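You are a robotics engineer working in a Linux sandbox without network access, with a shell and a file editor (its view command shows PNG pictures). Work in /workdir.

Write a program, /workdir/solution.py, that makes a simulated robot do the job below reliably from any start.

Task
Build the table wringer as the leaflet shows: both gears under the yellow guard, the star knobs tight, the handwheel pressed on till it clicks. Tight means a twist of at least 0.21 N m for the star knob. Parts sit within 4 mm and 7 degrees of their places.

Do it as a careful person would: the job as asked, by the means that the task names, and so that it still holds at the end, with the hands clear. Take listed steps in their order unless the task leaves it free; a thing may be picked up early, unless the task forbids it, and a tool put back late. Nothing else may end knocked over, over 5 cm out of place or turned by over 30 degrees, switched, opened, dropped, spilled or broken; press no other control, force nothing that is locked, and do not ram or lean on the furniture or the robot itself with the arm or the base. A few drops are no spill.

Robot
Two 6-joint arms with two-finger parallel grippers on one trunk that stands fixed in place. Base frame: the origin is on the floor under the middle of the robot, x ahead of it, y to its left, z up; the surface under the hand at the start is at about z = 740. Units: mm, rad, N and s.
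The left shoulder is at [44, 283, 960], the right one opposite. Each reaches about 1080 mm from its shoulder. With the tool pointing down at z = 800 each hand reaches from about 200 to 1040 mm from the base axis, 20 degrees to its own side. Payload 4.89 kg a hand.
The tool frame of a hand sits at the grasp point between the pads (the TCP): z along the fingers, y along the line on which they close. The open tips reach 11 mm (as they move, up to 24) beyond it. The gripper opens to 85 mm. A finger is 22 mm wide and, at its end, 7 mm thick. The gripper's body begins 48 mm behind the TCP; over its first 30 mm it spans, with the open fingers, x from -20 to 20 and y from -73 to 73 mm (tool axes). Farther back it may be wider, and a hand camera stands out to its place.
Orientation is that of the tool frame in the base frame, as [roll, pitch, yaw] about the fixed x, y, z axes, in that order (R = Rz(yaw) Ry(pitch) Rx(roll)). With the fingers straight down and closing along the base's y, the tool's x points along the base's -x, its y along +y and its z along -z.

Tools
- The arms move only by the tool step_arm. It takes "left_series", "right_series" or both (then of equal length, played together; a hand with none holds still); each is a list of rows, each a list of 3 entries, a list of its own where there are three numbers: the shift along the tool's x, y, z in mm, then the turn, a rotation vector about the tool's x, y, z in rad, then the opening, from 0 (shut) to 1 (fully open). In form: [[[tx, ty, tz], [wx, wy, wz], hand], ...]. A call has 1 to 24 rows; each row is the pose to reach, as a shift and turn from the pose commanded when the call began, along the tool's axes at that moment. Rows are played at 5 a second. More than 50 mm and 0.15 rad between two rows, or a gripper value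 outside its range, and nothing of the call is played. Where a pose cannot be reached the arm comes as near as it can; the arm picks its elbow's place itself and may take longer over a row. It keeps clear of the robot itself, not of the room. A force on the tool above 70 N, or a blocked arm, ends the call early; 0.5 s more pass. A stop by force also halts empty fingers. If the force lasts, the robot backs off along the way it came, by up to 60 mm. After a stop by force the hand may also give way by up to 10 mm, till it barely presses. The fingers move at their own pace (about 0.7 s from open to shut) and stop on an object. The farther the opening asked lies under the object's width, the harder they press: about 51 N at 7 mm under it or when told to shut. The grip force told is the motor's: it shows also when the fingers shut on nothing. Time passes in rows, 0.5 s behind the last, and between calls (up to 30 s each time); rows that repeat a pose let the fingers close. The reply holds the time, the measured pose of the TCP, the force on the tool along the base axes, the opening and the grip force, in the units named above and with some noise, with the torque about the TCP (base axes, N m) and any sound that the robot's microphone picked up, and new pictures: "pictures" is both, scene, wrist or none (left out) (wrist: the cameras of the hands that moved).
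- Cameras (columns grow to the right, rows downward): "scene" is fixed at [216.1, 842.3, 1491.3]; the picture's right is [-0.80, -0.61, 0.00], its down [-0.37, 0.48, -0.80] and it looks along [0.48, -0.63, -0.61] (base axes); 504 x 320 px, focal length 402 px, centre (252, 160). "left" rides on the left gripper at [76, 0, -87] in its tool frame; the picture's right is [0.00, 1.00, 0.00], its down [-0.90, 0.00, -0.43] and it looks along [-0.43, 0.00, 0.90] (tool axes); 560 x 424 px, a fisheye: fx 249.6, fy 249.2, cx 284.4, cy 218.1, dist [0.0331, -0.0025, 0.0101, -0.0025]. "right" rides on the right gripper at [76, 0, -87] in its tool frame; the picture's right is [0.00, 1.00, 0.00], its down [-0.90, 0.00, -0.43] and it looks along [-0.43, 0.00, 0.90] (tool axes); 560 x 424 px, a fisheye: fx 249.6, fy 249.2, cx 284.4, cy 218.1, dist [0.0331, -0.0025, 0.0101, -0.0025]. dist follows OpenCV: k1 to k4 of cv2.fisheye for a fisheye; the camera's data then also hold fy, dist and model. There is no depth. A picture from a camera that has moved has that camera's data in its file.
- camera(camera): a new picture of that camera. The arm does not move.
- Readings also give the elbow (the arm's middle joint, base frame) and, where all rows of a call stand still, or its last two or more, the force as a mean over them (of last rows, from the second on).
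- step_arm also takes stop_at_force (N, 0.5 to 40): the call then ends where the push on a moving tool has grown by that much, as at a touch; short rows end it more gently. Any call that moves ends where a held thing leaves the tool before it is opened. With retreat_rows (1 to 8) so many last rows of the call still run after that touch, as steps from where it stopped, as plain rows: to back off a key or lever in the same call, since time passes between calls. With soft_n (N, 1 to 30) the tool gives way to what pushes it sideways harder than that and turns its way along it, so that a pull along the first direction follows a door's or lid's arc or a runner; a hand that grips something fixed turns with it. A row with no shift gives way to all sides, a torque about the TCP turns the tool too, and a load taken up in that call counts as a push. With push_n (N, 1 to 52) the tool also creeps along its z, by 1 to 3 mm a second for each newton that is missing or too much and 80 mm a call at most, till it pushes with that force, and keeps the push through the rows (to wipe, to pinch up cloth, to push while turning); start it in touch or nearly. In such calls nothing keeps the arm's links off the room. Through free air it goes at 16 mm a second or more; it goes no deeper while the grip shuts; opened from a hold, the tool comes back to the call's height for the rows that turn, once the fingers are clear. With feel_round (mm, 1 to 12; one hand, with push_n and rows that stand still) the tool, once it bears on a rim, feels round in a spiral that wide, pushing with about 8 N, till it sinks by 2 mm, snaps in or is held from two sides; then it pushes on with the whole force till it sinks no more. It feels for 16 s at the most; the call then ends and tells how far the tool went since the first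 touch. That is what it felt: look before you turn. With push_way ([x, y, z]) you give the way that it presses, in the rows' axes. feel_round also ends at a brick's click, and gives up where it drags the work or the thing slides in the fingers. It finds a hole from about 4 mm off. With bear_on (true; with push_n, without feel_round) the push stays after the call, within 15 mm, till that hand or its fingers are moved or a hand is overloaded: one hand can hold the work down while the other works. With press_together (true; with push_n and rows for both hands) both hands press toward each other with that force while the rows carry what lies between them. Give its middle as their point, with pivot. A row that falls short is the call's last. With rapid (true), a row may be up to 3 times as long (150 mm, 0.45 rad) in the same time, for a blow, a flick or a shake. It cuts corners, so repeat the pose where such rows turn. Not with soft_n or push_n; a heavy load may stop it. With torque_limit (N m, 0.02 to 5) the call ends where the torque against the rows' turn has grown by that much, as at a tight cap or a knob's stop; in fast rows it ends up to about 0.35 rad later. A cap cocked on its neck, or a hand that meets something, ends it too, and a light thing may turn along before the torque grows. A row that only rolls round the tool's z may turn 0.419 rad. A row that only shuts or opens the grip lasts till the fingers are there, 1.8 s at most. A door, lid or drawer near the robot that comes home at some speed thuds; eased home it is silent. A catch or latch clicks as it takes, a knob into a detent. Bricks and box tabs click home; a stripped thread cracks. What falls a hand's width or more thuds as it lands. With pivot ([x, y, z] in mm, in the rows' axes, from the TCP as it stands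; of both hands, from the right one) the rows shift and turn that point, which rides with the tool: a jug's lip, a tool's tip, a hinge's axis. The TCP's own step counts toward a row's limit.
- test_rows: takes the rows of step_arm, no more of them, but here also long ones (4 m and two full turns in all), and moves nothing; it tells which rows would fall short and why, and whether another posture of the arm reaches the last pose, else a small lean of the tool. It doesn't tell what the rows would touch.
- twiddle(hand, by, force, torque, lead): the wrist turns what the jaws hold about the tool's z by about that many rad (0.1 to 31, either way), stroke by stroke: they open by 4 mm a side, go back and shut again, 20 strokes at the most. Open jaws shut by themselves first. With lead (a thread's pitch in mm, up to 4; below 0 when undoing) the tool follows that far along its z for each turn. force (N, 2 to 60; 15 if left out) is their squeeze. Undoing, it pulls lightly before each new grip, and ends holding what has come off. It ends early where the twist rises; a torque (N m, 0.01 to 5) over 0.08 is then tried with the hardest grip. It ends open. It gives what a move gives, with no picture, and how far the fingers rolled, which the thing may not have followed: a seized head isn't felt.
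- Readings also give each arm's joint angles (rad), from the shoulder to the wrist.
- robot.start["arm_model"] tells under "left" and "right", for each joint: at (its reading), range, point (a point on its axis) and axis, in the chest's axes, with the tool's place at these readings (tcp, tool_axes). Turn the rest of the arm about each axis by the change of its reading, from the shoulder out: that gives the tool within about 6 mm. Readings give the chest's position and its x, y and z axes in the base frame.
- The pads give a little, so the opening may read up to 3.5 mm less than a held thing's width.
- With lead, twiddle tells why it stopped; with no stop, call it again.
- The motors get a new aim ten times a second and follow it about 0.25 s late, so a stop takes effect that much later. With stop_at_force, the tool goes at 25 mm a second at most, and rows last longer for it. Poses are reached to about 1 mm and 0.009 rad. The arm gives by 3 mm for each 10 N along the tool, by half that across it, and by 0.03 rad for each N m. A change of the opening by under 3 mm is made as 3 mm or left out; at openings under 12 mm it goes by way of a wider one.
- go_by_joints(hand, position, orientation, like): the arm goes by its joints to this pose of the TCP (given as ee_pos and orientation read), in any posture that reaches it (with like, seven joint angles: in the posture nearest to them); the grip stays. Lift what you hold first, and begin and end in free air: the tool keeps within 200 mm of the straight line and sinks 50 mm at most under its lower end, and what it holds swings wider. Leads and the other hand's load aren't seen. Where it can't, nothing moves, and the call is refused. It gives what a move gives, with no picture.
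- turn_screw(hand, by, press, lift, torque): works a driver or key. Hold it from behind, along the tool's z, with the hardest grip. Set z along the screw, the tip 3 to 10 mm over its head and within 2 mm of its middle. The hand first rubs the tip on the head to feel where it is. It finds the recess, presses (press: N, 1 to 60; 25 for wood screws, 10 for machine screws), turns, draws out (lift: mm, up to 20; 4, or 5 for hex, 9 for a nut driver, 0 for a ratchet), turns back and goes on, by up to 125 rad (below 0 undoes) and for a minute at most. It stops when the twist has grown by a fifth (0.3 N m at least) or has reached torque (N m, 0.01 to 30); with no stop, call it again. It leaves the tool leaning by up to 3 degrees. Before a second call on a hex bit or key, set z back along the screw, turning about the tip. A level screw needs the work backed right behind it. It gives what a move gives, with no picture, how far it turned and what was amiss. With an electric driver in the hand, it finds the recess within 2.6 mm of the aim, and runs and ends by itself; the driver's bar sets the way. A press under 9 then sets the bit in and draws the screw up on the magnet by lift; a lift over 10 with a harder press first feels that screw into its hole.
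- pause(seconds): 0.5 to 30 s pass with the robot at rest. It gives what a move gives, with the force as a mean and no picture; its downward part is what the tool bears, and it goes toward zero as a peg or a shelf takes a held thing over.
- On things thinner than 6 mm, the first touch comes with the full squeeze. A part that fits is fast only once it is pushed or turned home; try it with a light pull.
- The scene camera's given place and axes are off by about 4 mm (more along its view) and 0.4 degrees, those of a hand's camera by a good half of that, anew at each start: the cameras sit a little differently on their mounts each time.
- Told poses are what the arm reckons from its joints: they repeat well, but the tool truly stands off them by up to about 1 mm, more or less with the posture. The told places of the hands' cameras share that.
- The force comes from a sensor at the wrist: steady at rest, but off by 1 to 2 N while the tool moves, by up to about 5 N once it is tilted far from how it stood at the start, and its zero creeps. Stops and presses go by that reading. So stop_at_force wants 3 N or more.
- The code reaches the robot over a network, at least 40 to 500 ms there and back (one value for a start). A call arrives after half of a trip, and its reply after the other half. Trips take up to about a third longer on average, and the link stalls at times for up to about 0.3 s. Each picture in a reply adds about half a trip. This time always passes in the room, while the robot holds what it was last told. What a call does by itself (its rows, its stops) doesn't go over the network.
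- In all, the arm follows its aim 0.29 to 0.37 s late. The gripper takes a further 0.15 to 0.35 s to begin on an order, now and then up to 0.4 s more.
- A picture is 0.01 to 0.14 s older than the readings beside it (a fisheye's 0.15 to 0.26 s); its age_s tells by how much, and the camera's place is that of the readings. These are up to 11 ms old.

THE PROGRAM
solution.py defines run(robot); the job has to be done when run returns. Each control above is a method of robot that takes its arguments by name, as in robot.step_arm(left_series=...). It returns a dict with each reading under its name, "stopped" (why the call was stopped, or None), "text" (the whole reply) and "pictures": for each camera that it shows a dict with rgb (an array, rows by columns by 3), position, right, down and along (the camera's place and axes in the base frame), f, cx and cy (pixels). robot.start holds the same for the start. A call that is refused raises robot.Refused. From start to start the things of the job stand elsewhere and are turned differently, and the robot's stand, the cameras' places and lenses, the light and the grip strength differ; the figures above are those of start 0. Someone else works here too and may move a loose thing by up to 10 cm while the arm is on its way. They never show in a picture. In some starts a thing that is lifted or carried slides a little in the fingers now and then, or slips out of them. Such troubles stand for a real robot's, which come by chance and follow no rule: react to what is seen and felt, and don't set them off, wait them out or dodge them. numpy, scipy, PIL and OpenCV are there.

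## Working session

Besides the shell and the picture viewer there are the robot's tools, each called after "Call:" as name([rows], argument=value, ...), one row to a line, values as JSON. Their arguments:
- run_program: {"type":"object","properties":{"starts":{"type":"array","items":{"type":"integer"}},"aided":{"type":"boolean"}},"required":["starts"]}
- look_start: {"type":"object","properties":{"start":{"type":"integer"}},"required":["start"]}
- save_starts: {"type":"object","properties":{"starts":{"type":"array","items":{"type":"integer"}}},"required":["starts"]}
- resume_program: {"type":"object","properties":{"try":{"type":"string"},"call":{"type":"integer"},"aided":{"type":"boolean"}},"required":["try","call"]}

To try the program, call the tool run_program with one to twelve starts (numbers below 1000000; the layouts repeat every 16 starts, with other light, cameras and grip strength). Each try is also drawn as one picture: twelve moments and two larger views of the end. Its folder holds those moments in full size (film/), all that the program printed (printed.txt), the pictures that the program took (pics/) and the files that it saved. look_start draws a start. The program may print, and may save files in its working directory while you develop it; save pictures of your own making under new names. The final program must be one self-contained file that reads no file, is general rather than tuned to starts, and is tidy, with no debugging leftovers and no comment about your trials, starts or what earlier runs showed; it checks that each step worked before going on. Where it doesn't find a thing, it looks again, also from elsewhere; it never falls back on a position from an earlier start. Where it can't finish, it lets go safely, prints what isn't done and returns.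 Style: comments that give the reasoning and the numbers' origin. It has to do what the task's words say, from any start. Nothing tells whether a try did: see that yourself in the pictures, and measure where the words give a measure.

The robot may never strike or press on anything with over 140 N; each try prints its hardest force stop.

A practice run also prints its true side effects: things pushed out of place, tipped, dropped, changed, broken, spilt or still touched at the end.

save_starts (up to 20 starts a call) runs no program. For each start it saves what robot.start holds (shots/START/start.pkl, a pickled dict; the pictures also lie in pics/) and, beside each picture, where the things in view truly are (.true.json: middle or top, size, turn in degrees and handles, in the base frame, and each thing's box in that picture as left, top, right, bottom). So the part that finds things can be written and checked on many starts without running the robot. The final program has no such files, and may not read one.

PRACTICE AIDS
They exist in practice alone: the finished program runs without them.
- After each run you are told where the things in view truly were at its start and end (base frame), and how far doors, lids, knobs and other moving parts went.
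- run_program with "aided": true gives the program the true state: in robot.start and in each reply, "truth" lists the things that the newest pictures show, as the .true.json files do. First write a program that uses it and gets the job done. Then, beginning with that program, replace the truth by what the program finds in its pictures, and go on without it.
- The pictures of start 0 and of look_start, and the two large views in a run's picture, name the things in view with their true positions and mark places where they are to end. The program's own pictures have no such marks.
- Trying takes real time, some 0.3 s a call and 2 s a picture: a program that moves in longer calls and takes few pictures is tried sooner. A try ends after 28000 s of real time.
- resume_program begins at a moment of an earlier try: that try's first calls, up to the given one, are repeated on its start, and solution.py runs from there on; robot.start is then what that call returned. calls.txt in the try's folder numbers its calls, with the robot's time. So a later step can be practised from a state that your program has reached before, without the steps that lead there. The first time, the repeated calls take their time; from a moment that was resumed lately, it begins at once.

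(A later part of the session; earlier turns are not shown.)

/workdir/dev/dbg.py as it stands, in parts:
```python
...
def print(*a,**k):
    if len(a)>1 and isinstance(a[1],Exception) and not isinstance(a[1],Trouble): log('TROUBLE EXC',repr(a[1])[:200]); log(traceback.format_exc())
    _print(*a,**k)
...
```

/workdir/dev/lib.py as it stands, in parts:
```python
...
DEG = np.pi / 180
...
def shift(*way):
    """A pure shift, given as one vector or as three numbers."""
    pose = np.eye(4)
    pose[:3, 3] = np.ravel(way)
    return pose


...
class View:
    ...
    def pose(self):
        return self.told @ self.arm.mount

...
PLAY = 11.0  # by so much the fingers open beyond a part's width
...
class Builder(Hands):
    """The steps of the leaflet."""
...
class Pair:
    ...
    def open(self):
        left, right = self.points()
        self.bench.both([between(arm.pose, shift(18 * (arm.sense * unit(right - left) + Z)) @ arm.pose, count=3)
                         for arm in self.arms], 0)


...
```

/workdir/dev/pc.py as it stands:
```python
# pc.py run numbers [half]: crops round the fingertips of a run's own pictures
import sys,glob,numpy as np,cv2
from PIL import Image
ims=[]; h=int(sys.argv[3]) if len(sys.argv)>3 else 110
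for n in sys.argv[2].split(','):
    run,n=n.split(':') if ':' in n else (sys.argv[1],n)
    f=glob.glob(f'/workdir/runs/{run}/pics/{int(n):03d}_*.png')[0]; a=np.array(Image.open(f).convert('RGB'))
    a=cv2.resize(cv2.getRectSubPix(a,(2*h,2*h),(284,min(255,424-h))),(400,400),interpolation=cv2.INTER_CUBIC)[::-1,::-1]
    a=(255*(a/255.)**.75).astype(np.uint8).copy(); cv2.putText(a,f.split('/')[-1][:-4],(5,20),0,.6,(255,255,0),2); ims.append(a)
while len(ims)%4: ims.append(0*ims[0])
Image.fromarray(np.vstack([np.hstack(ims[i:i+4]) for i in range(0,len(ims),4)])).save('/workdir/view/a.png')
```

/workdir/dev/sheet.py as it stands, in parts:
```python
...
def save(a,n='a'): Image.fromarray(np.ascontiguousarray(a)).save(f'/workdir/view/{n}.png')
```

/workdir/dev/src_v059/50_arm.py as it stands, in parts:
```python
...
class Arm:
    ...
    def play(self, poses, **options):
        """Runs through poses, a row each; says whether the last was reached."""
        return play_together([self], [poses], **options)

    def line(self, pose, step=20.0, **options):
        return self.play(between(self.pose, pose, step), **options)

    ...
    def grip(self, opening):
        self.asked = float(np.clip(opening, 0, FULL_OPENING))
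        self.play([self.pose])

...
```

```bash
cd /workdir/dev; ls src; sed -n 2180,2470p ../solution.py
```

```text
10_base.py
20_shapes.py
30_hand.py
40_view.py
50_arm.py
60_parts.py
65_search.py
70_room.py
75_bench.py
80_handling.py
85_build.py
        return best[1:]

    def post_grip(self, arm, frames):
        """The tool's best pose, in the frame, for holding the post on an arm's side while it moves."""
        upright, options = inv(self.frame.pose) @ square(self.frame.pose), []
        # By the near cheek of the post's slot; leaning so far, the palm stays in front of it.
        for grip in grips(X, (arm.sense * POST_X, -15, 110), POST_WIDTH, 0, (40, 50, 60)):
            tool = upright @ grip.pose
            tools = np.vstack([frames @ tool, frames[[0, -1]] @ tool @ shift(-60 * Z)])
            if effort(arm, tools) < np.inf:
                gaps = self.gaps(arm, arm.joints(tools), POST_WIDTH + 20, [self.frame], alone=True)
                options.append((grip.cost + effort(arm, tools) + nearness(gaps), tool))
        cost, tool = min(options, key=lambda option: option[0], default=(np.inf, None))
        if cost == np.inf:
            raise Trouble("the hands cannot get at the frame's posts")
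        return tool

    def make_way(self):
        """Chooses a place for the frame and moves the parts that lie in its way there."""
        stuck = []
        goal, in_the_way = self.station(stuck)
        while in_the_way:
            part = max(in_the_way, key=lambda part: norm(part.shape.size))  # room is scarce
            swept = [Thing(FRAME.shape, pose) for pose in between(self.frame.pose, goal, 30)]
            move = self.move_aside(part, swept)
            if move:
                self.shuffle(move)
                in_the_way.remove(part)
            else:
                stuck.append(part)
                goal, in_the_way = self.station(stuck)
        return goal

    def drag_frame(self, goal):
        """Slides the bare frame by its two posts."""
        frames = np.vstack([[self.frame.pose], between(self.frame.pose, goal, 30)])
        holds, wide = [self.post_grip(arm, frames) for arm in self.arms], POST_WIDTH + 20
        for arm in self.arms:
            if norm(arm.pose[:3, 3] - self.frame.middle) > 250:
                self.park(arm)
        for arm, hold in zip(self.arms, holds):
            arm.asked = wide
            self.travel(arm, self.frame.pose @ hold @ shift(-60 * Z))
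        self.sight_frame([arm.look() for arm in self.arms])
        start = on_table(*self.frame.pose[:2, 3], yaw_of(self.frame.pose))
        try:
            if not self.both([between(arm.pose, start @ hold, count=4) for arm, hold in zip(self.arms, holds)],
                             wide, stop_at_force=12):
                raise Trouble("the fingers met something at the frame's posts")
            self.both([[arm.pose] for arm in self.arms], 0)
            if not all(arm.holds() for arm in self.arms):
                raise Trouble("the fingers missed the frame's posts")
            lead = shift(4 * unit(goal[:3, 3] - start[:3, 3]))  # arms and pads give that much
            self.both([between(start, lead @ goal, 10, 0.03) @ hold for hold in holds], 0)
            reached = np.mean([arm.pose @ inv(hold) for arm, hold in zip(self.arms, holds)], 0)
            self.place_frame(on_table(*reached[:2, 3], yaw_of(reached)))
        finally:
            self.both([[arm.pose] for arm in self.arms], wide)
            self.both([between(arm.pose, arm.pose @ shift(-60 * Z), count=3) for arm in self.arms], wide)
        self.sight_frame([arm.look() for arm in self.arms])

    def bring_frame(self):
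        """Brings the frame to where all its seats are within reach."""
        goal = self.make_way()
        for leeway in 6, 6, 15:
            if norm(self.frame.pose[:2, 3] - goal[:2, 3]) < leeway:
                return
            self.drag_frame(goal)
        raise Trouble("the frame does not slide along")

    # ---- parts that go in from above

    def bring_over(self, arm, place, offset):
        """Carries a part to an offset from its place in the frame, and measures both there."""
        self.travel(arm, shift(offset) @ self.frame.pose @ place @ inv(arm.in_hand))
        view = arm.look()
        self.sight_load(arm, view)
        self.sight_frame([view])

    def thread_roller(self, arm, tool):
        """Gets a roller's collars between the posts; gives the tool's pose at the seat, corrected.

        They have less play than the arm has error.  One that lands on a post would tip the roller
        in the fingers, at 0.8 N m; so it goes by steps, and the torque tells which end bears.
        """
        along, across = self.frame.pose[:3, :2].T
        rise = TABLE + POST_TOP - (tool @ arm.in_hand)[2, 3]

        def bearing():
            for deeper in 0, 2:  # 5 and 7 mm past the first touch
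                arm.line(shift((rise - deeper) * Z) @ tool, 5)
                torque = (arm.moment - zero) @ across
                if abs(torque) > 0.3:  # twice the reading's scatter
                    return np.sign(torque)
            return 0

        arm.line(shift((rise + 9) * Z) @ tool)
        zero = arm.moment
        for _ in range(8):
            end = bearing()
            if not end:
                break
            tool = shift(0.7 * end * along) @ tool
            arm.line(shift((rise + 9) * Z) @ tool)
        return tool

    def slide_in(self, arm, place, offset, slack):
        """Moves a part from an offset straight to its place; says whether it got within the slack."""
        goal, way = self.frame.pose @ place, -offset / norm(offset)
        tool = goal @ inv(arm.in_hand)

        def to_go():
            return (goal[:3, 3] - arm.load.pose[:3, 3]) @ way

        arm.line(shift(offset) @ tool)
        arm.line(shift(offset + 6 * way) @ tool)  # after a short move the tool stands truest
        if arm.load.kind in (CREAM, BLUE):
            tool = self.thread_roller(arm, tool)
        arm.line(shift(1.5 * way) @ tool, 10, stop_at_force=10)
        for _ in range(4):  # it bears on a rim or rubs: feel for the way in, then go on straight
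            before = to_go()
            if before < slack:
                break
            arm.push(way, 10, 2, feel_round=4)
            if to_go() > before - 1.5:
                break
            if to_go() > slack:
                arm.line(shift((to_go() + 1.5) * way) @ arm.pose, 10, stop_at_force=10)
        if to_go() < slack and norm(np.cross(goal[:3, 3] - arm.load.pose[:3, 3], way)) < 5:
            return True
        arm.line(shift(-way * (norm(offset) - to_go())) @ arm.pose, 10)
        return False

    def gauge_pan(self, arm, place):
        """The pan's ends mirror too much to be seen well, so a touch on a post tells where they are."""
        over, along = self.frame.pose @ place, self.frame.pose[:3, 0]
        tool = over @ inv(arm.in_hand)
        arm.line(tool)
        arm.line(shift(5 * along) @ tool)
        if arm.line(shift(21 * along) @ tool, 0.8, stop_at_force=3):
            arm.line(tool)
            raise Trouble("the drip pan did not meet the post")
        error = PAN_PLAY - (arm.pose - tool)[:3, 3] @ along
        arm.in_hand = inv(tool) @ shift(error * along) @ over

    def enter(self, arm, place, offset, door=0 * Z, slack=2.5):
        """Brings a held part to its place in the frame, measuring anew whenever it does not go in."""
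        for _ in range(3):
            self.bring_over(arm, place, offset + door)
            if arm.load.kind is PAN:
                self.gauge_pan(arm, shift(offset) @ place)
            if self.slide_in(arm, place, offset, slack):
                return
            if self.has_turned(arm):
                rising = way_through(self.lift(arm.load) * Z) @ arm.pose  # or its low end would catch a stud
                arm.play(rising[arm.strain(rising) < np.inf])
                raise Trouble(f"the {arm.load.kind.name} has turned in the fingers")
            arm.line(shift(door) @ arm.pose)
        raise Trouble(f"the {arm.load.kind.name} does not go in")

    def settle(self, arm, step):
        """Small last moves where a block and a roller's collar may catch on each other, 2 mm high and askew."""
        along, across = self.frame.pose[:3, :2].T
        outward, angles = step.seat[0, 3] / POST_X * along, np.linspace(0, 2 * np.pi, 17)[:, None]
        offsets = {CREAM: 5 * np.sin(angles) * along - Z,  # each way, off the edge of either block
                   BLACK: [outward, 2 * outward],  # to the outer end of its play
                   SPRING: 2 * np.sin(angles) * across + (1 - np.cos(angles)) * outward - Z}  # rocks its block down
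        arm.play([shift(offset) @ arm.pose for offset in offsets.get(step.kind, [])])

    def sits(self, part, views):
        """Whether pictures show a part where it should be, rather than jammed higher up or gone."""
        fits = [fit(part.shape, shift(up * Z) @ part.pose, views, [1.5, 1.5, 2, 0.02, 0.02, 0.02],
                    (5, 3, 2, 1.5), self.besides(part)) for up in (0, 7, 14)]
        pose, found = fits[0]
        return (found > max(ABSENT, fits[1][1] - 0.1, fits[2][1] - 0.1)
                and norm(carry(pose, part.shape.middle) - part.middle) < 4)

    def check_seat(self, part, seat, views):
        """Sees that a part which was let go sits on its seat, and counts it as built in."""
        part.pose = self.frame.pose @ seat
        if not self.sits(part, views):
            views = self.look_closer(part.middle + part.shape.size * Z / 2)
            self.sight_frame(views)
            part.pose = self.frame.pose @ seat
            if not self.sits(part, views):
                part.hints = [part.pose]
                raise Trouble(f"the {part.kind.name} does not sit on its seat")
        part.seat, part.hints = seat, []

    def fell_into_place(self, kind, seats):
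        """Whether a part that slipped has landed on one of some seats; if so it counts as built in."""
        for part, seat in itertools.product(self.loose(kind), seats):
            off = twist(inv(self.frame.pose @ seat) @ part.pose)
            if norm(off[:3]) < 3 and norm(off[3:] * (1 - kind.spins)) < 5 * DEG:
                part.seat = seat
                return True
        return False

    def insert(self, step):
        if self.fell_into_place(step.kind, step.seat @ step.kind.copies):
            return
        drops = np.repeat(step.drops, len(step.kind.copies))
        goals = np.array([shift(drop * Z) @ self.frame.pose @ step.seat @ copy
                          for drop in step.drops for copy in step.kind.copies])
        door = -step.door * square(self.frame.pose)[:3, 1]
        ways = np.repeat(way_through(step.rise * Z, step.rise * Z + door)[:, None], len(goals), 1)
        ways[..., 2, 3] = np.maximum(0, ways[..., 2, 3] - drops)
        move = self.fetch(step.kind, goals, drops / 40, ways)
        place = inv(self.frame.pose) @ move.goal
        drop = carry(place - step.seat, step.kind.shape.middle)[2]
        seat = shift(-drop * Z) @ place
        move.part.hints.append(self.frame.pose @ seat)
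        self.enter(move.arm, place, (step.rise - drop) * Z, door)
        self.settle(move.arm, step)
        self.let_go(move.arm)
        self.check_seat(move.part, seat, [move.arm.look()])

    # ---- the star knobs

    def fit_knob(self, step):
        """Sets a knob on its stud and screws it down; a further try goes on with the screwing."""
        seat = self.frame.pose @ step.seat
        knob = next((thing for thing in self.things if getattr(thing, "kind", None) is KNOB
                     and thing.seat is not None and norm(thing.pose[:3, 3] - seat[:3, 3]) < 10), None)
        strokes = [about(seat[:3, 3], turn(-angle * Z)) for angle in np.linspace(0, STROKE, 5)]
        way = np.vstack([way_through(step.rise * Z), strokes])
        if knob:
            move = self.choose([knob], seat @ KNOB.copies, 0, way, KNOB.fitting)
            if not move:
                raise Trouble("no hand gets at the star knob")
            arm, tool = move.arm, shift(3 * Z) @ move.goal @ move.tool
            arm.asked = move.grip.opening
            self.travel(arm, arm.behind(tool))
            arm.line(tool, stop_at_force=10)
        else:
            move = self.fetch(KNOB, seat @ KNOB.copies, 0, way)
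            arm, knob = move.arm, move.part
            place = inv(self.frame.pose) @ move.goal
            self.enter(arm, shift(THREAD * Z) @ place, (step.rise - THREAD) * Z)
            arm.push(-Z, 6)  # so that the thread takes
            arm.load, knob.seat, knob.hints = None, place, []
        try:
            self.tighten(arm, knob.pose[:3, 3])
        finally:
            self.let_go(arm)
            self.place_frame(self.frame.pose)

    def tighten(self, arm, axis):
        """Screws a knob down by strokes round its stud; unlike the wrist's roll, they allow a leaning hand."""
        first = aim = arm.pose
        turned, running = 0.0, []

        def tool(angle):
            sunk = min(THREAD, turned * PITCH / (2 * np.pi))
            return shift(-sunk * Z) @ about(axis, turn(-angle * Z)) @ first

        def torque():
            return arm.moment[2] + np.cross((arm.pose[:3, 3] - axis) / 1000, arm.force)[2]

        def stroke(opening, angles):
            """Gripping, the hand is held off its aim; so the rows count from that, unless it was stopped."""
            nonlocal aim
            arm.asked, poses = opening, [tool(angle) for angle in angles]
            aim = poses[-1] if arm.play(poses, origin=aim, rapid=True) else arm.pose

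        def swing_back():
            angle = yaw_of(first @ inv(aim))
            stroke(KNOB_WIDTH + 10, np.linspace(angle, 0, 7))

        for _ in range(32):  # 18 strokes bring it down
            stroke(KNOB_WIDTH - 2, [*np.linspace(0, STROKE, 7), STROKE])  # so light a grip slips before harm is done
            turned += STROKE
            running.append(torque())
            swing_back()
            if running[-1] > np.median(running) + 0.13 or len(running) > 21:
                stroke(KNOB_WIDTH + 10, [0] * 3)
                zero = torque()
                stroke(0, [0])
                for angle in np.arange(1, 17) * 0.025:
                    stroke(0, [angle] * 3)
                    if torque() - zero >= TWIST:
                        return
                swing_back()
        raise Trouble("the star knob does not get tight")

    # ---- the feed boards

    def pinch_for(self, arm, spots, seat, far):
        """For poses of a board, the best way for an arm to pinch it there and at its seat, and the cost."""
        def cost(pose, hold, height):
            tools = np.vstack([way_through(height * Z), way_through(20 * (arm.sense * pose[:3, 0] + Z))]) @ pose @ hold
```

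```bash
cd /workdir/dev; sed -n 195,222p src/20_shapes.py; grep -n -A32 "^def frame_shape" src/20_shapes.py; sed -n 116,130p ../runs/067_start147/calls.txt; ls ../runs/067_start147/pics | sed -n 1,200p | tr '\n' ' '; python pc.py 067_start147 139,146,157,160 150; grep -n -B1 -A28 "def let_go" src/*.py
```

```text
def pan_shape():
    return Shape([box(span(95), span(28), (0, 1.5))]
                 + [box(span(95), span(0.75, s * 27.25), (1.5, 16)) for s in BOTH]
                 + [box(span(0.75, s * 94.25), span(26.5), (1.5, 16)) for s in BOTH])


def plate_shape(length, width, height, holes):
    return Shape([box(span(length / 2), span(width / 2), (0, height))]
                 + [rod(3.5, (0, height), at, role=end) for at in holes for end in ("low", "high")])


def wheel_shape():
    """About its axis x; the hub stands out toward -x, the handle toward +x."""
    return Shape([rod(44, span(6.6), axis="x").unseen(), rod(44.4, span(6.7), axis="x", role="lines"),
                  rod(12.5, (-14.9, 6.4), axis="x"), rod(5.8, (-14.9, 6.4), axis="x", role="low"),
                  rod(6.5, (6.6, 41), (36, -2), axis="x").painted("black")]
                 + [rod(35, span(6.7), axis="x", role=end) for end in ("low", "high")])


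PAN_FLOOR = Shape([box(span(95), span(28), (0, 1)).unseen(), box(span(93), span(26), (0, 2), "high")])

# The stands: two ribbed rails under the rollers, two battens under the boards, a grooved block.
RIB_TOP = 13.5
ROLLER_REST = Shape([box(span(9.5, s * 69.7), span(55.7), (0, 8.2)) for s in BOTH]
                    + [box(span(9.5, s * 69.7), span(4.7, rib), (8.2, RIB_TOP))
                       for s in BOTH for rib in (-51, -13.3, 13.3, 51)]
133:def frame_shape():
134-    prisms = [box((-164.5, 134.5), span(79.3), (0, BASE_TOP)),
135-              box((-157.5, -154.1), span(31.3), (BASE_TOP, 45.4))]  # the pocket's end wall
136-    for s in BOTH:
137-        x = s * POST_X
138-        prisms += [box(span(POST_WIDTH / 2, x), span(13.2), (BASE_TOP, SILL)),
139-                   box((-154.1, -122.3), span(1.7, s * 29.6), (BASE_TOP, 45.4))]
140-        for t in BOTH:
141-            threaded = s != t
142-            prisms += [box(span(POST_WIDTH / 2, x), span(7.8, t * 21), (BASE_TOP, POST_TOP - 0.5)),
143-                       rod(3, (POST_TOP - 0.5, STUD_TOP if threaded else 165.5), (x, t * STUD_Y)),
144-                       rod(6.4, (BASE_TOP, LEG_TOP), (s * LEG_X, t * LEG_Y)),
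145-                       rod(2.45, (LEG_TOP, 85), (s * LEG_X, t * LEG_Y))]
146-            slope = np.linspace((t * 54.7, BASE_TOP), (t * 28.9, 58.8), 4)  # a gusset, in three layers
147-            prisms += [Prism([low, high, (t * 28.7, high[1]), (t * 28.7, low[1])], *span(3.9, x), "x")
148-                       for low, high in zip(slope, slope[1:])]
149-    return Shape(prisms)
150-
151-
152-def bronze_shape():
153-    prisms = [box(span(8), span(12.3), (0, 12)), box(span(7), span(12.3), (12, 16))]
154-    for s in BOTH:
155-        prisms += [box(span(2, s * 10), span(17.7), (0, 12)),
156-                   Prism([(s * 12.3, 16), (s * 6, 16), (s * 12.3, 20)], *span(7), "x")]
157-    return Shape(prisms, 1.0)
158-
159-
160-def black_shape():
161-    prisms = [box(span(8), span(12.4), (6, 19)), rod(3.9, (19, 28.5))]
162-    for s in BOTH:
163-        prisms += [box(span(2, s * 10), span(17.7), (8, 19)),
164-                   Prism([(s * 12.4, 6), (s * 6, 6), (s * 12.4, 0)], *span(7), "x")]
165-    return Shape(prisms, 1.0)
116 263.1 s step_arm
117 264.3 s step_arm
118 272.1 s step_arm
119 272.3 s camera
120 274.9 s step_arm
121 275.9 s step_arm
122 279.6 s step_arm
123 280.6 s step_arm
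124 281.6 s step_arm
125 285.8 s step_arm
126 288.0 s step_arm
127 289.6 s step_arm
128 289.7 s camera
129 294.9 s step_arm
130 298.4 s step_arm
000_left.json 000_left.png 000_right.json 000_right.png 000_scene.json 000_scene.png 004_left.json 004_left.png 006_left.json 006_left.png 010_right.json 010_right.png 013_right.json 013_right.png 017_right.json 017_right.png 020_right.json 020_right.png 022_right.json 022_right.png 025_right.json 025_right.png 027_right.json 027_right.png 030_right.json 030_right.png 036_left.json 036_left.png 038_left.json 038_left.png 041_left.json 041_left.png 043_left.json 043_left.png 046_left.json 046_left.png 048_left.json 048_left.png 054_right.json 054_right.png 059_left.json 059_left.png 065_left.json 065_left.png 066_right.json 066_right.png 073_left.json 073_left.png 074_right.json 074_right.png 078_left.json 078_left.png 079_right.json 079_right.png 086_left.json 086_left.png 087_right.json 087_right.png 091_right.json 091_right.png 098_right.json 098_right.png 105_right.json 105_right.png 107_right.json 107_right.png 114_right.json 114_right.png 121_right.json 121_right.png 125_left.json 125_left.png 131_left.json 131_left.png 139_left.json 139_left.png 146_left.json 146_left.png 157_left.json 157_left.png 160_left.json 160_left.png 167_left.json 167_left.png 178_left.json 178_left.png 180_left.json 180_left.png 186_left.json 186_left.png 196_left.json 196_left.png 200_right.json 200_right.png 207_right.json 207_right.png 215_right.json 215_right.png 217_right.json 217_right.png 223_right.json 223_right.png 231_right.json 231_right.png 234_left.json 234_left.png 241_left.json 241_left.png 248_left.json 248_left.png 253_right.json 253_right.png 259_right.json 259_right.png 267_right.json 267_right.png 270_left.json 270_left.png 276_left.json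 276_left.png 284_left.json 284_left.png 286_left.json 286_left.png 292_left.json 292_left.png 299_left.json 299_left.png 301_left.json 301_left.png 307_left.json 307_left.png 380_left.json 380_left.png 387_left.json 387_left.png 441_right.json 441_right.png 447_right.json 447_right.png 454_left.json 454_left.png 455_right.json 455_right.png 460_left.json 460_left.png 461_right.json 461_right.png 463_left.json 463_left.png 464_right.json 464_right.png 467_left.json 467_left.png 468_right.json 468_right.png 474_left.json 474_left.png 475_right.json 475_right.png 479_right.json 479_right.png 486_right.json 486_right.png 494_left.json 494_left.png 495_right.json 495_right.png 500_left.json 500_left.png 501_right.json 501_right.png 503_left.json 503_left.png 504_right.json 504_right.png 506_left.json 506_left.png 507_right.json 507_right.png 513_left.json 513_left.png 514_right.json 514_right.png 518_right.json 518_right.png 525_right.json 525_right.png 531_right.json 531_right.png src/80_handling.py-51-
src/80_handling.py:52:    def let_go(self, arm):
src/80_handling.py-53-        arm.load = None
src/80_handling.py-54-        arm.grip(arm.opening + PLAY + 1)
src/80_handling.py-55-        arm.line(arm.behind(arm.pose))
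src/80_handling.py-56-
src/80_handling.py-57-    def set_down(self, arm, goal):
src/80_handling.py-58-        """Puts what an arm holds on the table or on a stand."""
src/80_handling.py-59-        part = arm.load
src/80_handling.py-60-        self.travel(arm, shift(LIFT * Z) @ goal @ inv(arm.in_hand))
src/80_handling.py-61-        self.sight_load(arm, arm.look())
src/80_handling.py-62-        self.lower(arm, goal)
src/80_handling.py-63-        if abs(part.pose[2, 3] - goal[2, 3]) > 6:
src/80_handling.py-64-            arm.line(shift(LIFT * Z) @ arm.pose)
src/80_handling.py-65-            raise Trouble(f"the {part.kind.name} met something as it was put down")
src/80_handling.py-66-        self.let_go(arm)
src/80_handling.py-67-        part.pose, part.hints = shift(*(part.pose - goal)[:2, 3], 0) @ goal, []
src/80_handling.py-68-
src/80_handling.py-69-    def shuffle(self, move):
src/80_handling.py-70-        """Moves a part on the table.  One that was turned over may have toppled, so it is looked at."""
src/80_handling.py-71-        turned_over = move.part.pose[2, :3] @ move.goal[2, :3] < 0.98
src/80_handling.py-72-        self.take(move)
src/80_handling.py-73-        self.set_down(move.arm, move.goal)
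src/80_handling.py-74-        if turned_over or any(move.grip.skew[:2]):
src/80_handling.py-75-            move.part.hints = [move.part.pose]
src/80_handling.py-76-            self.seek(move.part, [])
src/80_handling.py-77-
src/80_handling.py-78-    def push(self, move):
src/80_handling.py-79-        """Pushes a part along with shut fingertips, and looks where it has ended up."""
src/80_handling.py-80-        arm, part, tool = move.arm, move.part, move.part.pose @ move.tool
```

View /workdir/view/a.png

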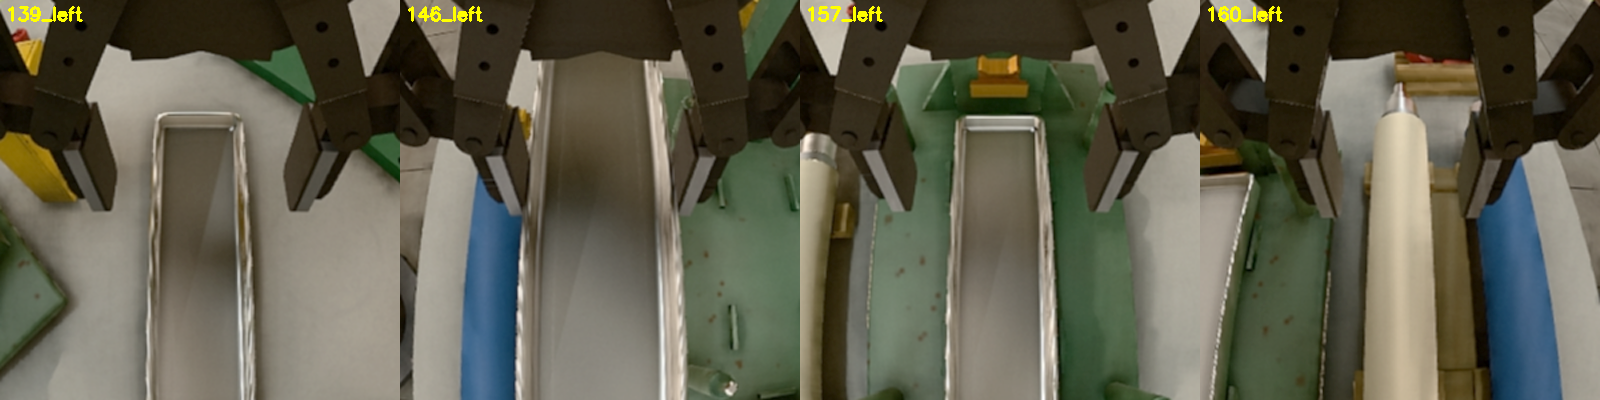

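```bash
cd /workdir/dev; python - <<'E'
import numpy as np,cv2,glob
from PIL import Image
ims=[]
for r,n in [('067_start147',146),('067_start147',157),('067_start147',160),('067_start147',167)]:
    f=glob.glob(f'/workdir/runs/{r}/pics/{n:03d}_*.png')[0]; a=np.array(Image.open(f).convert('RGB'))[::-1,::-1][:,60:500]
    a=cv2.resize(a,None,fx=1.8,fy=1.8,interpolation=cv2.INTER_CUBIC); a=(255*(a/255.)**.75).astype(np.uint8); ims.append(a)
Image.fromarray(np.vstack([np.hstack(ims[:2]),np.hstack(ims[2:])])).save('/workdir/view/a.png')
E
```

```text
(no output)
```

View /workdir/view/a.png

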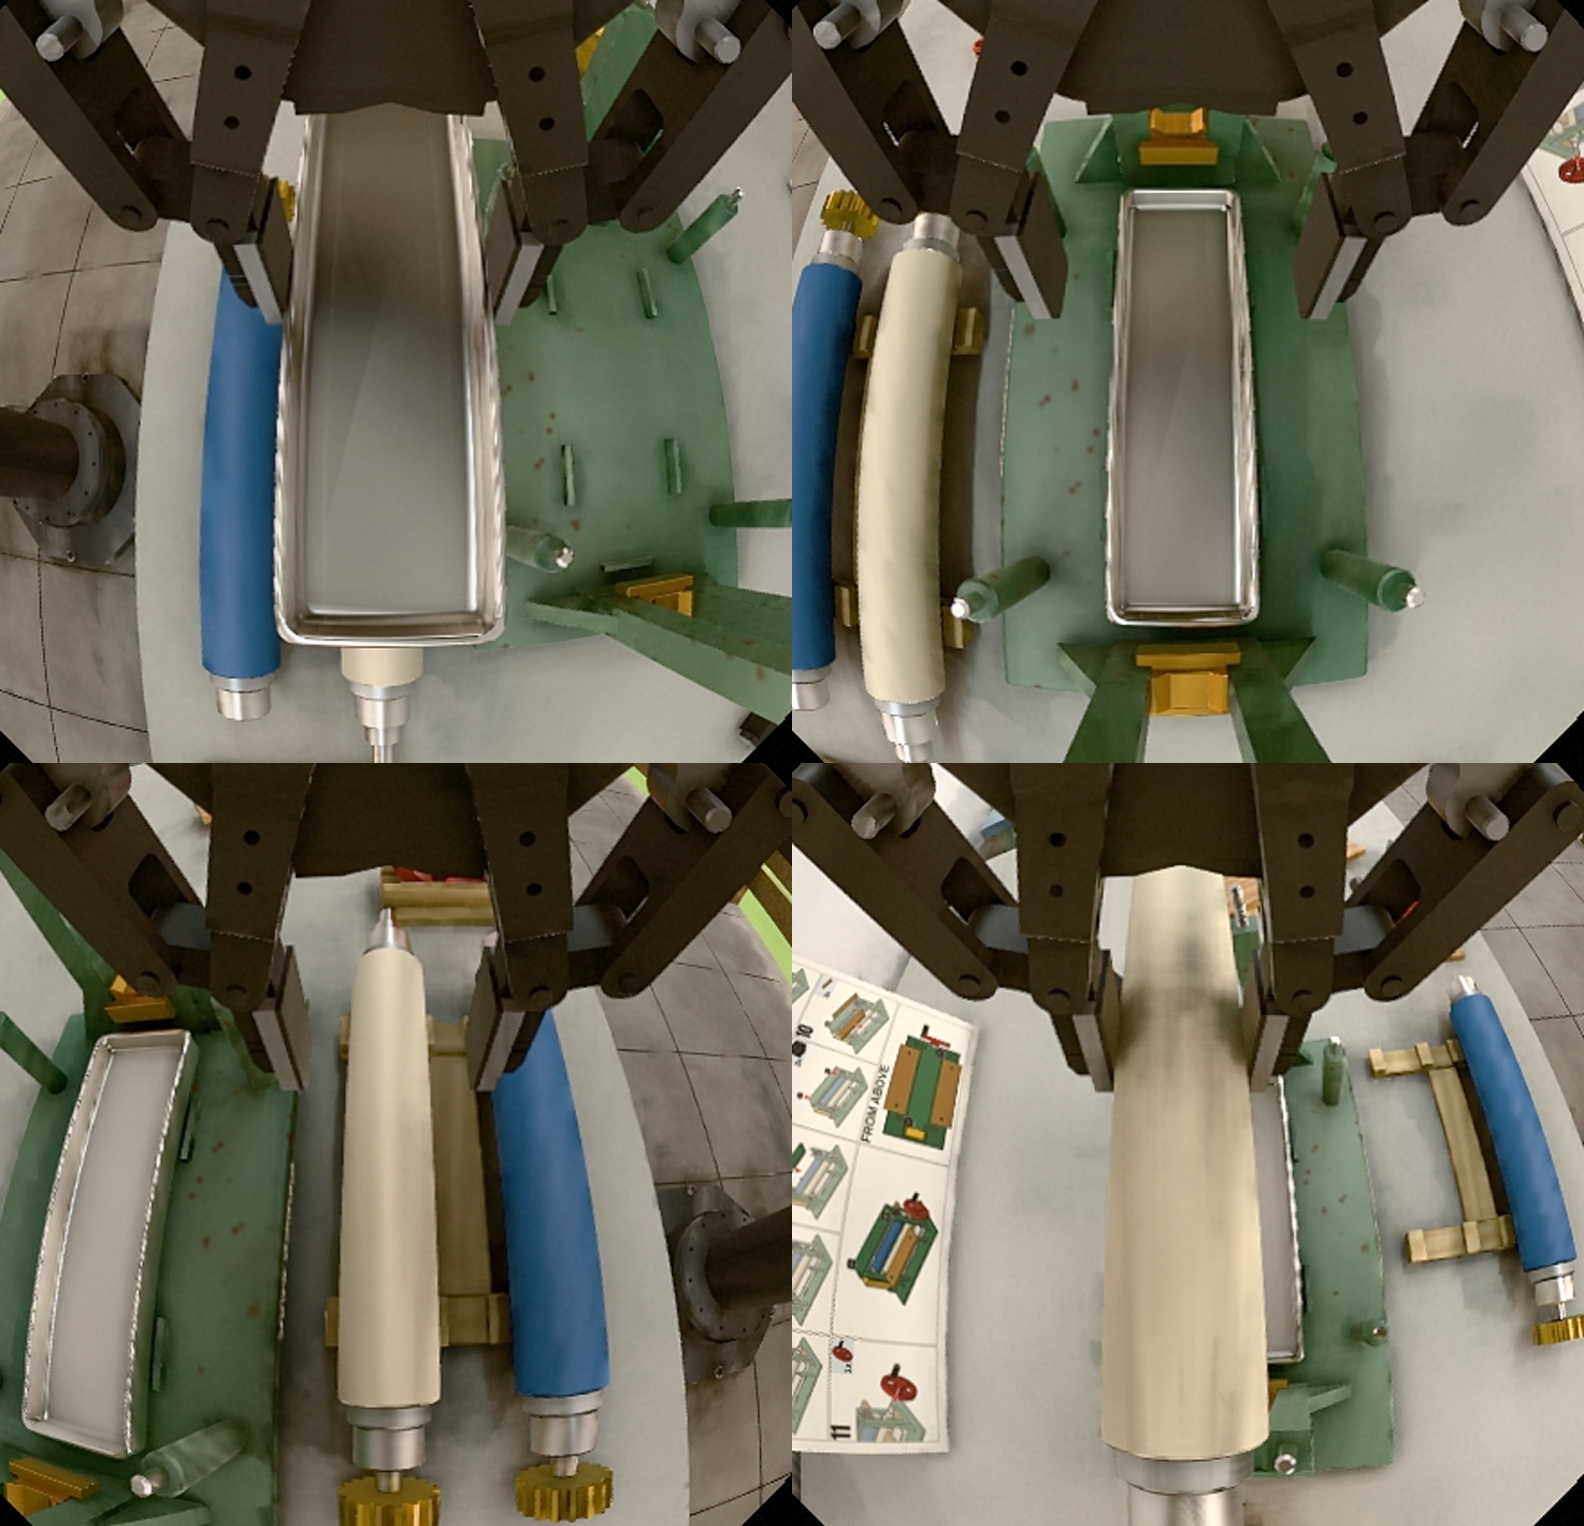

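```bash
cd /workdir/dev; cat x5.py; echo ------; cat dbg.py; echo -----; sed -n 1,200p src/50_arm.py | grep -n -A48 "def play"; grep -n -A22 "def line" src/50_arm.py
```

```text
_run=run
def run(robot):
    global RESUME,LAST
    import re
    for s in 80,83,88:
        m=re.search(r'JOB 9 spring call (\d+) t (\S+)',open(f'/workdir/runs/041_start{s}/trace.txt').read())
        if abs(float(m[2])-robot.start['t'])<1.5: RESUME=(f'041_start{s}',int(m[1]))
    LAST=11; _run(robot)
    print([l.strip() for l in open('trace.txt') if 'TRUTH' in l or 'settle' in l])
------

# ======================= development hooks (not part of the final program)
import pickle,sys,time,traceback
NAMES={'black pressure block':BLACK,'drip pan':PAN,'star knob':KNOB,'red spring':SPRING,'yellow gear guard':GUARD,'blue roller':BLUE,'bronze bearing block':BRONZE,'top bar':BAR,'feed board':BOARD,'cream roller':CREAM,'wringer frame':FRAME}
KINDS={k.name:k for k in list(NAMES.values())+[WHEEL,REST]}
np.set_printoptions(precision=2,suppress=True,linewidth=200)
def from_truth(t):
    k=NAMES[t['name']]; yaw=t['yaw']*DEG-(np.pi/2 if 'roller' in t['name'] else 0)
    P=on_table(*t['centre'][:2],yaw,k.rest); return Part(k,P@shift(-k.shape.middle*[1,1,0]))
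def six(T): s=twist(T); return np.r_[s[:3],s[3:]/DEG].round(1).tolist()
ROOM=[]; TR=[None]
def log(*a):
    if TR[0] is None: TR[0]=open('trace.txt','w')
    print(*a,file=TR[0],flush=True)
class Logged:
    def __init__(s,r): s.r=r; s.start=r.start; s.n=0; s.t=0; s.Refused=r.Refused; s.truth=r.start.get('truth')
    def __getattr__(s,k):
        f=getattr(s.r,k)
        def g(**a):
            s.n+=1; o=f(**a); s.t=o.get('t',s.t); s.truth=o.get('truth',s.truth)
            if k=='camera': return o
            sides=[x for x in('left','right') if x+'_series' in a or a.get('hand')==x]
            opt=' '.join(f'{x[0]}{len(v)}' if 'series' in x else f'{x}={v}' for x,v in a.items() if x!='push_way')
            fr=sys._getframe(1); names=[]
            while fr and len(names)<2:
                if fr.f_code.co_name not in('play_together','play','line','both','press','w'): names.append(fr.f_code.co_name)
                fr=fr.f_back
            extra={x:v for x,v in o.items() if not x.startswith(('left_','right_','left joint','right joint','chest','pictures','truth','text','stopped','taken')) and x!='t'}
            log(f"  {s.n} t={s.t} {'<'.join(names)} {opt} "+' '.join(f"p={o[x+'_ee_pos']} f={o[x+'_contact_force']} o={o[x+'_opening']} g={o[x+'_gripper_force']}"+(f" m={o[x+'_moment']}" if {'tighten','thread_roller','slide_in'}&set(names) else '') for x in sides)+(f" STOP={str(o.get('stopped'))[:150]}" if o.get('stopped') else '')+(f' EXTRA={extra}' if extra else ''))
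            return o
        return g
VIEWLOG=[]
_look=Arm.look
def look(arm):
    v=_look(arm); v.call=arm.robot.n
    VIEWLOG.append(dict(call=v.call,truth=arm.robot.truth,side=arm.side,tool=v.tool,opening=v.opening,mount=arm.mount,load=arm.load.kind.name if arm.load else None,in_hand=arm.in_hand,lost=[bool(t.hints) for t in ROOM[0].things if isinstance(t,Part)] if ROOM else [],things=[(t.kind.name,t.pose) for t in ROOM[0].things if isinstance(t,Part)] if ROOM else []))
    pickle.dump(VIEWLOG,open('views.pkl','wb')); return v
Arm.look=look
_fit=fit
def fit(shape,pose,views,*a,**k):
    P,f=_fit(shape,pose,views,*a,**k); who=sys._getframe(1).f_code.co_name
    if who not in('<genexpr>','<listcomp>','best_fit','free_fit','sits','vote') and ROOM:
        log(f" FIT {who} {[x.name for x in KINDS.values() if x.shape is shape][0]} {[v.call for v in views]} {f:.2f} d={six(inv(pose)@P)}")
    return P,f
def wrap(cls,name,after):
    f=getattr(cls,name)
    def w(s,*a,**k):
        r=f(s,*a,**k); after(s,r,*a); return r
    setattr(cls,name,w)
def _move(s,m,*a):
    with np.errstate(all='ignore'): T=m.goal@m.tool; log(f" MOVE {m.part.kind.name} {m.arm.side} cost {m.cost:.1f} from {six(m.part.pose)} to {six(m.goal)} leans {np.degrees(np.arccos(-(m.part.pose@m.tool)[2,2])):.0f} {np.degrees(np.arccos(-T[2,2])):.0f} skew {norm(m.grip.skew)/DEG:.0f}")
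_grasp=Hands.grasp
def grasp(s,m,*a): _move(s,m); return _grasp(s,m,*a)
Hands.grasp=grasp
_push=Hands.push
def push(s,m): log(f" PUSH {m.part.kind.name} {m.arm.side} cost {m.cost:.2f} from {m.part.middle.round()} by {(m.goal-m.part.pose)[:3,3].round()} lean {np.degrees(np.arccos(-(m.part.pose@m.tool)[2,2])):.0f}"); return _push(s,m)
Hands.push=push
_print=print
def print(*a,**k):
    if len(a)>1 and isinstance(a[1],Exception) and not isinstance(a[1],Trouble): log('TROUBLE EXC',repr(a[1])[:200]); log(traceback.format_exc())
    _print(*a,**k)
wrap(Bench,'find',lambda s,r,k,v:log(f' FOUND {k.name} {six(r)} views {len(v)}'))
wrap(Builder,'station',lambda s,r,*a:log(f' STATION {six(s.frame.pose)} -> {six(r[0])} clear {[p.kind.name for p in r[1]]}'))
wrap(Builder,'slide_in',lambda s,r,arm,place,*a:log(f' SLIDE {arm.load.kind.name} {r} {six(inv(s.frame.pose@place)@arm.load.pose)}'))
def _seat(s,r,part,*a):
    for t in s.robot.truth or []:
        if NAMES.get(t['name'],WHEEL if t['name']=='red handwheel' else None) is part.kind and norm(t['centre']-part.middle)<60: log(f" TRUTH {t['name']} {carry(inv(s.frame.pose),np.array(t['centre']))-carry(part.seat,part.shape.middle)} tilt {t['tilt']}")
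wrap(Builder,'check_seat',_seat)
def truth_of(s,part):
    T=[t for t in s.robot.truth or [] if NAMES.get(t['name'],WHEEL if t['name']=='red handwheel' else None) is part.kind]
    return T
def _sought(s,r,part,*a):
    r=part.pose
    m=carry(r,part.shape.middle); T=sorted(truth_of(s,part),key=lambda t:norm(t['centre']-m))[:1]
    log(f" SOUGHT {part.kind.name} mid {m.round(1)} up {r[2,:3].round(2)} tilt {np.degrees(np.arccos(np.clip(r[2,2],-1,1))):.0f} | "+' '.join(f"err {(m-t['centre']).round(1)} tilt {t['tilt']}" for t in T))
wrap(Bench,'seek',_sought)
_ff=free_fit
def free_fit(kind,g,v,k):
    t0=time.process_time(); r=_ff(kind,g,v,k); log(f" FREEFIT {kind.name} {len(g)} guesses {[x.call for x in v]} {r[1]:.2f} at {carry(r[0],kind.shape.middle).round()} up {r[0][2,:3].round(2)} {time.process_time()-t0:.0f}s"); return r
wrap(Builder,'sits',lambda s,r,p,v:log(f' SITS {p.kind.name} {r}'))
_sr=Bench.sight_rest
def sight_rest(s,v):
    P=s.rest.pose; _sr(s,v); log(' REST',six(inv(P)@s.rest.pose))
Bench.sight_rest=sight_rest
_sl=Bench.sight_load
def sight_load(s,arm,v):
    P=arm.load.pose; _sl(s,arm,v); d=six(inv(P)@arm.load.pose)
    if max(map(abs,d))>2.5: log(' LOAD moved',d)
Bench.sight_load=sight_load
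class _P(pickle.Pickler):
    def persistent_id(s,o):
        if isinstance(o,type) and globals().get(o.__name__) is o: return 'c'+o.__name__
        if isinstance(o,Kind): return 'k'+o.name
        if isinstance(o,Logged): return 'robot'
        for k in KINDS.values():
            if o is k.shape: return 's'+k.name
def checkpoint(room):
    room.tried.clear()
    with open(f'state{room.robot.n}.pkl','wb') as f: _P(f).dump(room)
def restore(robot,run,n,now=None):
    robot=Logged(robot); robot.n=now or n
    class U(pickle.Unpickler):
        def persistent_load(s,i): return robot if i=='robot' else globals()[i[1:]] if i[0]=='c' else KINDS[i[1:]] if i[0]=='k' else KINDS[i[1:]].shape
    room=U(open(f'/workdir/runs/{run}/state{n}.pkl','rb')).load(); ROOM.append(room); room.tried=collections.Counter()
    if now:
        for a in room.arms: a.read(robot.start); a.asked=a.opening
    for t in room.things:
        if not hasattr(t.shape,'radius'): t.shape.radius=norm(t.shape.size)/2
        if t is room.rest: t.shape=ROLLER_REST
        if isinstance(t,Part):
            if not hasattr(t,'missed_at'): t.missed_at=[]
            t.colour=t.kind.colour
            if not hasattr(t,'laid_out'): t.laid_out=t.taken_from
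    return room
_init=Trouble.__init__
def _tinit(s,*a): _init(s,*a); log('TROUBLE',*a)
Trouble.__init__=_tinit
RESUME=None; LAST=99
def run(robot):
    if RESUME: b=restore(robot,*RESUME)
    else: b=Builder(Logged(robot)); b.done=0; ROOM.append(b)
    jobs=b.jobs(); t0=time.process_time()
    while b.done<min(LAST,len(jobs)):
        log('JOB',b.done,jobs[b.done][0],'call',b.robot.n,'t',b.robot.t,'cpu',round(time.process_time()-t0)); checkpoint(b)
        if not b.attempt(jobs[b.done][1]): print('Not done:',jobs[b.done][0],'call',b.robot.n); break
        b.done+=1
    b.attempt(b.free_hands); print('jobs done',b.done,'of',len(jobs))
-----
115:    def play(self, poses, **options):
116-        """Runs through poses, a row each; says whether the last was reached."""
117-        return play_together([self], [poses], **options)
118-
119-    def line(self, pose, step=20.0, **options):
120-        return self.play(between(self.pose, pose, step), **options)
121-
122-    def push(self, way, force, rows=5, **options):
123-        """Presses along a direction in the room, following whatever gives."""
124-        self.play([self.pose] * rows, push_n=force, push_way=(way @ self.pose[:3, :3]).tolist(), **options)
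125-
126-    def grip(self, opening):
127-        self.asked = float(np.clip(opening, 0, FULL_OPENING))
128-        self.play([self.pose])
129-
130-    def holds(self):
131-        """Whether something keeps the fingers from the opening asked."""
132-        return self.opening > self.asked + 2.5 and self.squeeze > 10
133-
134-    def look(self):
135-        return View(self.robot.camera(camera=self.side)["pictures"][self.side], self)
136-
137-
138:def play_together(arms, ways, origin=None, **options):
139-    """Runs arms through equally many poses each; says whether the last was reached."""
140-    for first in range(0, len(ways[0]), 20):  # 20 rows stay under a half turn
141-        series = {arm.side + "_series": arm.rows(way[first:first + 20], origin) for arm, way in zip(arms, ways)}
142-        reply = arms[0].robot.step_arm(**series, **options)
143-        for arm in arms:
144-            arm.read(reply)
145-            if arm.load and not arm.holds():  # the grip may only have faltered
146-                arm.read(arm.robot.pause(seconds=1))
147-            if arm.load and not arm.holds():
148-                raise Trouble(f"the {arm.load.kind.name} slipped out of the hand")
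149-        if reply["stopped"] or any("out of reach" in key for key in reply):
150-            return False
151-    return True
152-
153-
154-def plane_axes(heading):
155-    """The level directions along and to the left of a heading."""
156-    cos, sin, zero = np.cos(heading), np.sin(heading), np.zeros_like(heading)
157-    return np.stack([cos, sin, zero], -1), np.stack([-sin, cos, zero], -1)
158-
119:    def line(self, pose, step=20.0, **options):
120-        return self.play(between(self.pose, pose, step), **options)
121-
122-    def push(self, way, force, rows=5, **options):
123-        """Presses along a direction in the room, following whatever gives."""
124-        self.play([self.pose] * rows, push_n=force, push_way=(way @ self.pose[:3, :3]).tolist(), **options)
125-
126-    def grip(self, opening):
127-        self.asked = float(np.clip(opening, 0, FULL_OPENING))
128-        self.play([self.pose])
129-
130-    def holds(self):
131-        """Whether something keeps the fingers from the opening asked."""
132-        return self.opening > self.asked + 2.5 and self.squeeze > 10
133-
134-    def look(self):
135-        return View(self.robot.camera(camera=self.side)["pictures"][self.side], self)
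136-
137-
138-def play_together(arms, ways, origin=None, **options):
139-    """Runs arms through equally many poses each; says whether the last was reached."""
140-    for first in range(0, len(ways[0]), 20):  # 20 rows stay under a half turn
141-        series = {arm.side + "_series": arm.rows(way[first:first + 20], origin) for arm, way in zip(arms, ways)}
```

```bash
cd /workdir/dev; cat > x6.py <<'E'

def run(robot):
    np.set_printoptions(precision=2,suppress=True)
    b=Builder(robot); arm=b.arms[0]
    def say(w): print(w,arm.pose[:3,3],arm.force,arm.moment)
    def tr():
        o=robot.camera(camera='left'); print([(t['name'],t['centre'],t['tilt']) for t in o['truth'] if t['name'] in('drip pan','wringer frame')])
    arm.asked=0
    say('at'); tr()
    along=np.array([np.cos(-92*DEG),np.sin(-92*DEG),0]); angles=np.linspace(0,2*np.pi,17)[:,None]
    arm.play([shift(o)@arm.pose for o in 3*np.sin(angles)*along-Z]); say('nudged'); tr()
    arm.grip(arm.opening+PLAY+1); arm.line(shift(50*Z)@arm.pose); say('free'); tr()
E
./build.sh x6.py; grep -n -A14 "def __init__" src/50_arm.py | head -40;  grep -n -A14 "def rows" src/50_arm.py
```

```text
2726 ../solution.py
7:    def __init__(self, robot, side):
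8-        self.robot, self.side = robot, side
9-        self.mount = np.eye(4)  # correction to the camera's told place
10-        self.load, self.in_hand = None, None  # the part held, and its pose in the tool frame
11-        self.asked = FULL_OPENING  # the opening that goes with every row
12-        self.clicks = 0  # how many were heard during this arm's moves
13-        self.read(robot.start)
14-        model = robot.start["arm_model"][side]
15-        points, axes = np.array(model["point"]), np.array(model["axis"])
16-        self.ranges = np.delete(model["range"], 2, 0)  # the third joint is a fixed one
17-        self.foot = robot.start["chest position"] + points[0] @ robot.start["chest axes"]
18-        self.sense = np.sign(axes[0, 2])  # the two arms mirror each other
19-        flat = points - np.outer(points @ axes[1], axes[1])
20-        self.upper, self.fore = norm(flat[3] - flat[1]), norm(flat[4] - flat[3])
21-        self.wrist = (points[6] - points[5]) @ axes[5] * -self.sense
109:    def rows(self, poses, origin=None):
110-        """Rows for step_arm.  Counting them from the measured pose makes up for the arm's sag."""
111-        back = inv(self.pose if origin is None else origin)
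112-        return [[six[:3].tolist(), six[3:].tolist(), self.asked / FULL_OPENING]
113-                for six in (twist(back @ pose) for pose in poses)]
114-
115-    def play(self, poses, **options):
116-        """Runs through poses, a row each; says whether the last was reached."""
117-        return play_together([self], [poses], **options)
118-
119-    def line(self, pose, step=20.0, **options):
120-        return self.play(between(self.pose, pose, step), **options)
121-
122-    def push(self, way, force, rows=5, **options):
123-        """Presses along a direction in the room, following whatever gives."""
```

Call:
resume_program(try="067_start147", call=125, aided=true)

```text
start 147: the program ran to its end; ended at 294 s after 6 calls; force stops 0; side effects: none; picture: runs/068_start147/film.png
truly, at the start (base frame, mm): wringer frame middle [923.0, 6.0, 827.0], turned -107.0 degrees; drip pan middle [1007.0, 275.0, 748.0], turned 177.0 degrees; bronze bearing block middle [654.0, 156.0, 750.0], turned 164.0 degrees; black pressure block middle [958.0, -235.0, 754.0], turned -141.0 degrees; red spring middle [709.0, 498.0, 750.0], turned 7.0 degrees; bronze bearing block middle [653.0, 348.0, 750.0], turned -42.0 degrees; black pressure block middle [635.0, -379.0, 754.0], turned 153.0 degrees; red spring middle [716.0, 262.0, 750.0], turned -119.0 degrees; cream roller middle [726.0, -39.0, 766.0], turned -1.0 degrees; blue roller middle [662.0, -24.0, 766.0], turned -1.0 degrees; feed board middle [773.0, -364.0, 756.0], turned 27.0 degrees; feed board middle [814.0, -445.0, 756.0], turned 27.0 degrees; yellow gear guard middle [860.0, 215.0, 784.0], turned -137.0 degrees; top bar middle [908.0, 399.0, 746.0], turned 2.0 degrees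; star knob middle [725.0, 435.0, 749.0], turned -20.0 degrees; star knob middle [855.0, 543.0, 749.0], turned 5.0 degrees
truly, at the end (base frame, mm): wringer frame middle [851.0, 15.0, 827.0], turned -92.0 degrees; drip pan middle [850.0, 0.0, 762.0], turned 88.0 degrees; bronze bearing block middle [847.0, -115.0, 786.0], turned 88.0 degrees; black pressure block middle [958.0, -235.0, 754.0], turned -141.0 degrees; red spring middle [709.0, 498.0, 750.0], turned 7.0 degrees; bronze bearing block middle [854.0, 115.0, 786.0], turned -92.0 degrees; black pressure block middle [635.0, -379.0, 754.0], turned 153.0 degrees; red spring middle [716.0, 262.0, 750.0], turned -119.0 degrees; cream roller middle [726.0, -39.0, 766.0], turned -1.0 degrees; blue roller middle [662.0, -24.0, 766.0], turned -1.0 degrees; feed board middle [773.0, -364.0, 756.0], turned 27.0 degrees; feed board middle [814.0, -445.0, 756.0], turned 27.0 degrees; yellow gear guard middle [860.0, 215.0, 784.0], turned -137.0 degrees; top bar middle [908.0, 399.0, 746.0], turned 2.0 degrees; star knob middle [725.0, 435.0, 749.0], turned -20.0 degrees; star knob middle [855.0, 543.0, 749.0], turned 5.0 degrees
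at [850.5   2.6 781.1] [-0.8  0.3  4. ] [-0.49  0.03 -0.05]
[('wringer frame', [851.0, 15.0, 827.0], 0), ('drip pan', [850.0, -1.0, 765.0], 2)]
nudged [850.9   3.6 778.7] [0.8 0.6 2.5] [0.27 0.01 0.05]
[('wringer frame', [851.0, 15.0, 827.0], 0), ('drip pan', [850.0, 0.0, 763.0], 0)]
free [849.9   3.4 827.3] [-0.1  0.1 -0.1] [-0.04 -0.03  0.02]
[('wringer frame', [851.0, 15.0, 827.0], 0), ('drip pan', [850.0, 0.0, 762.0], 0)]
```

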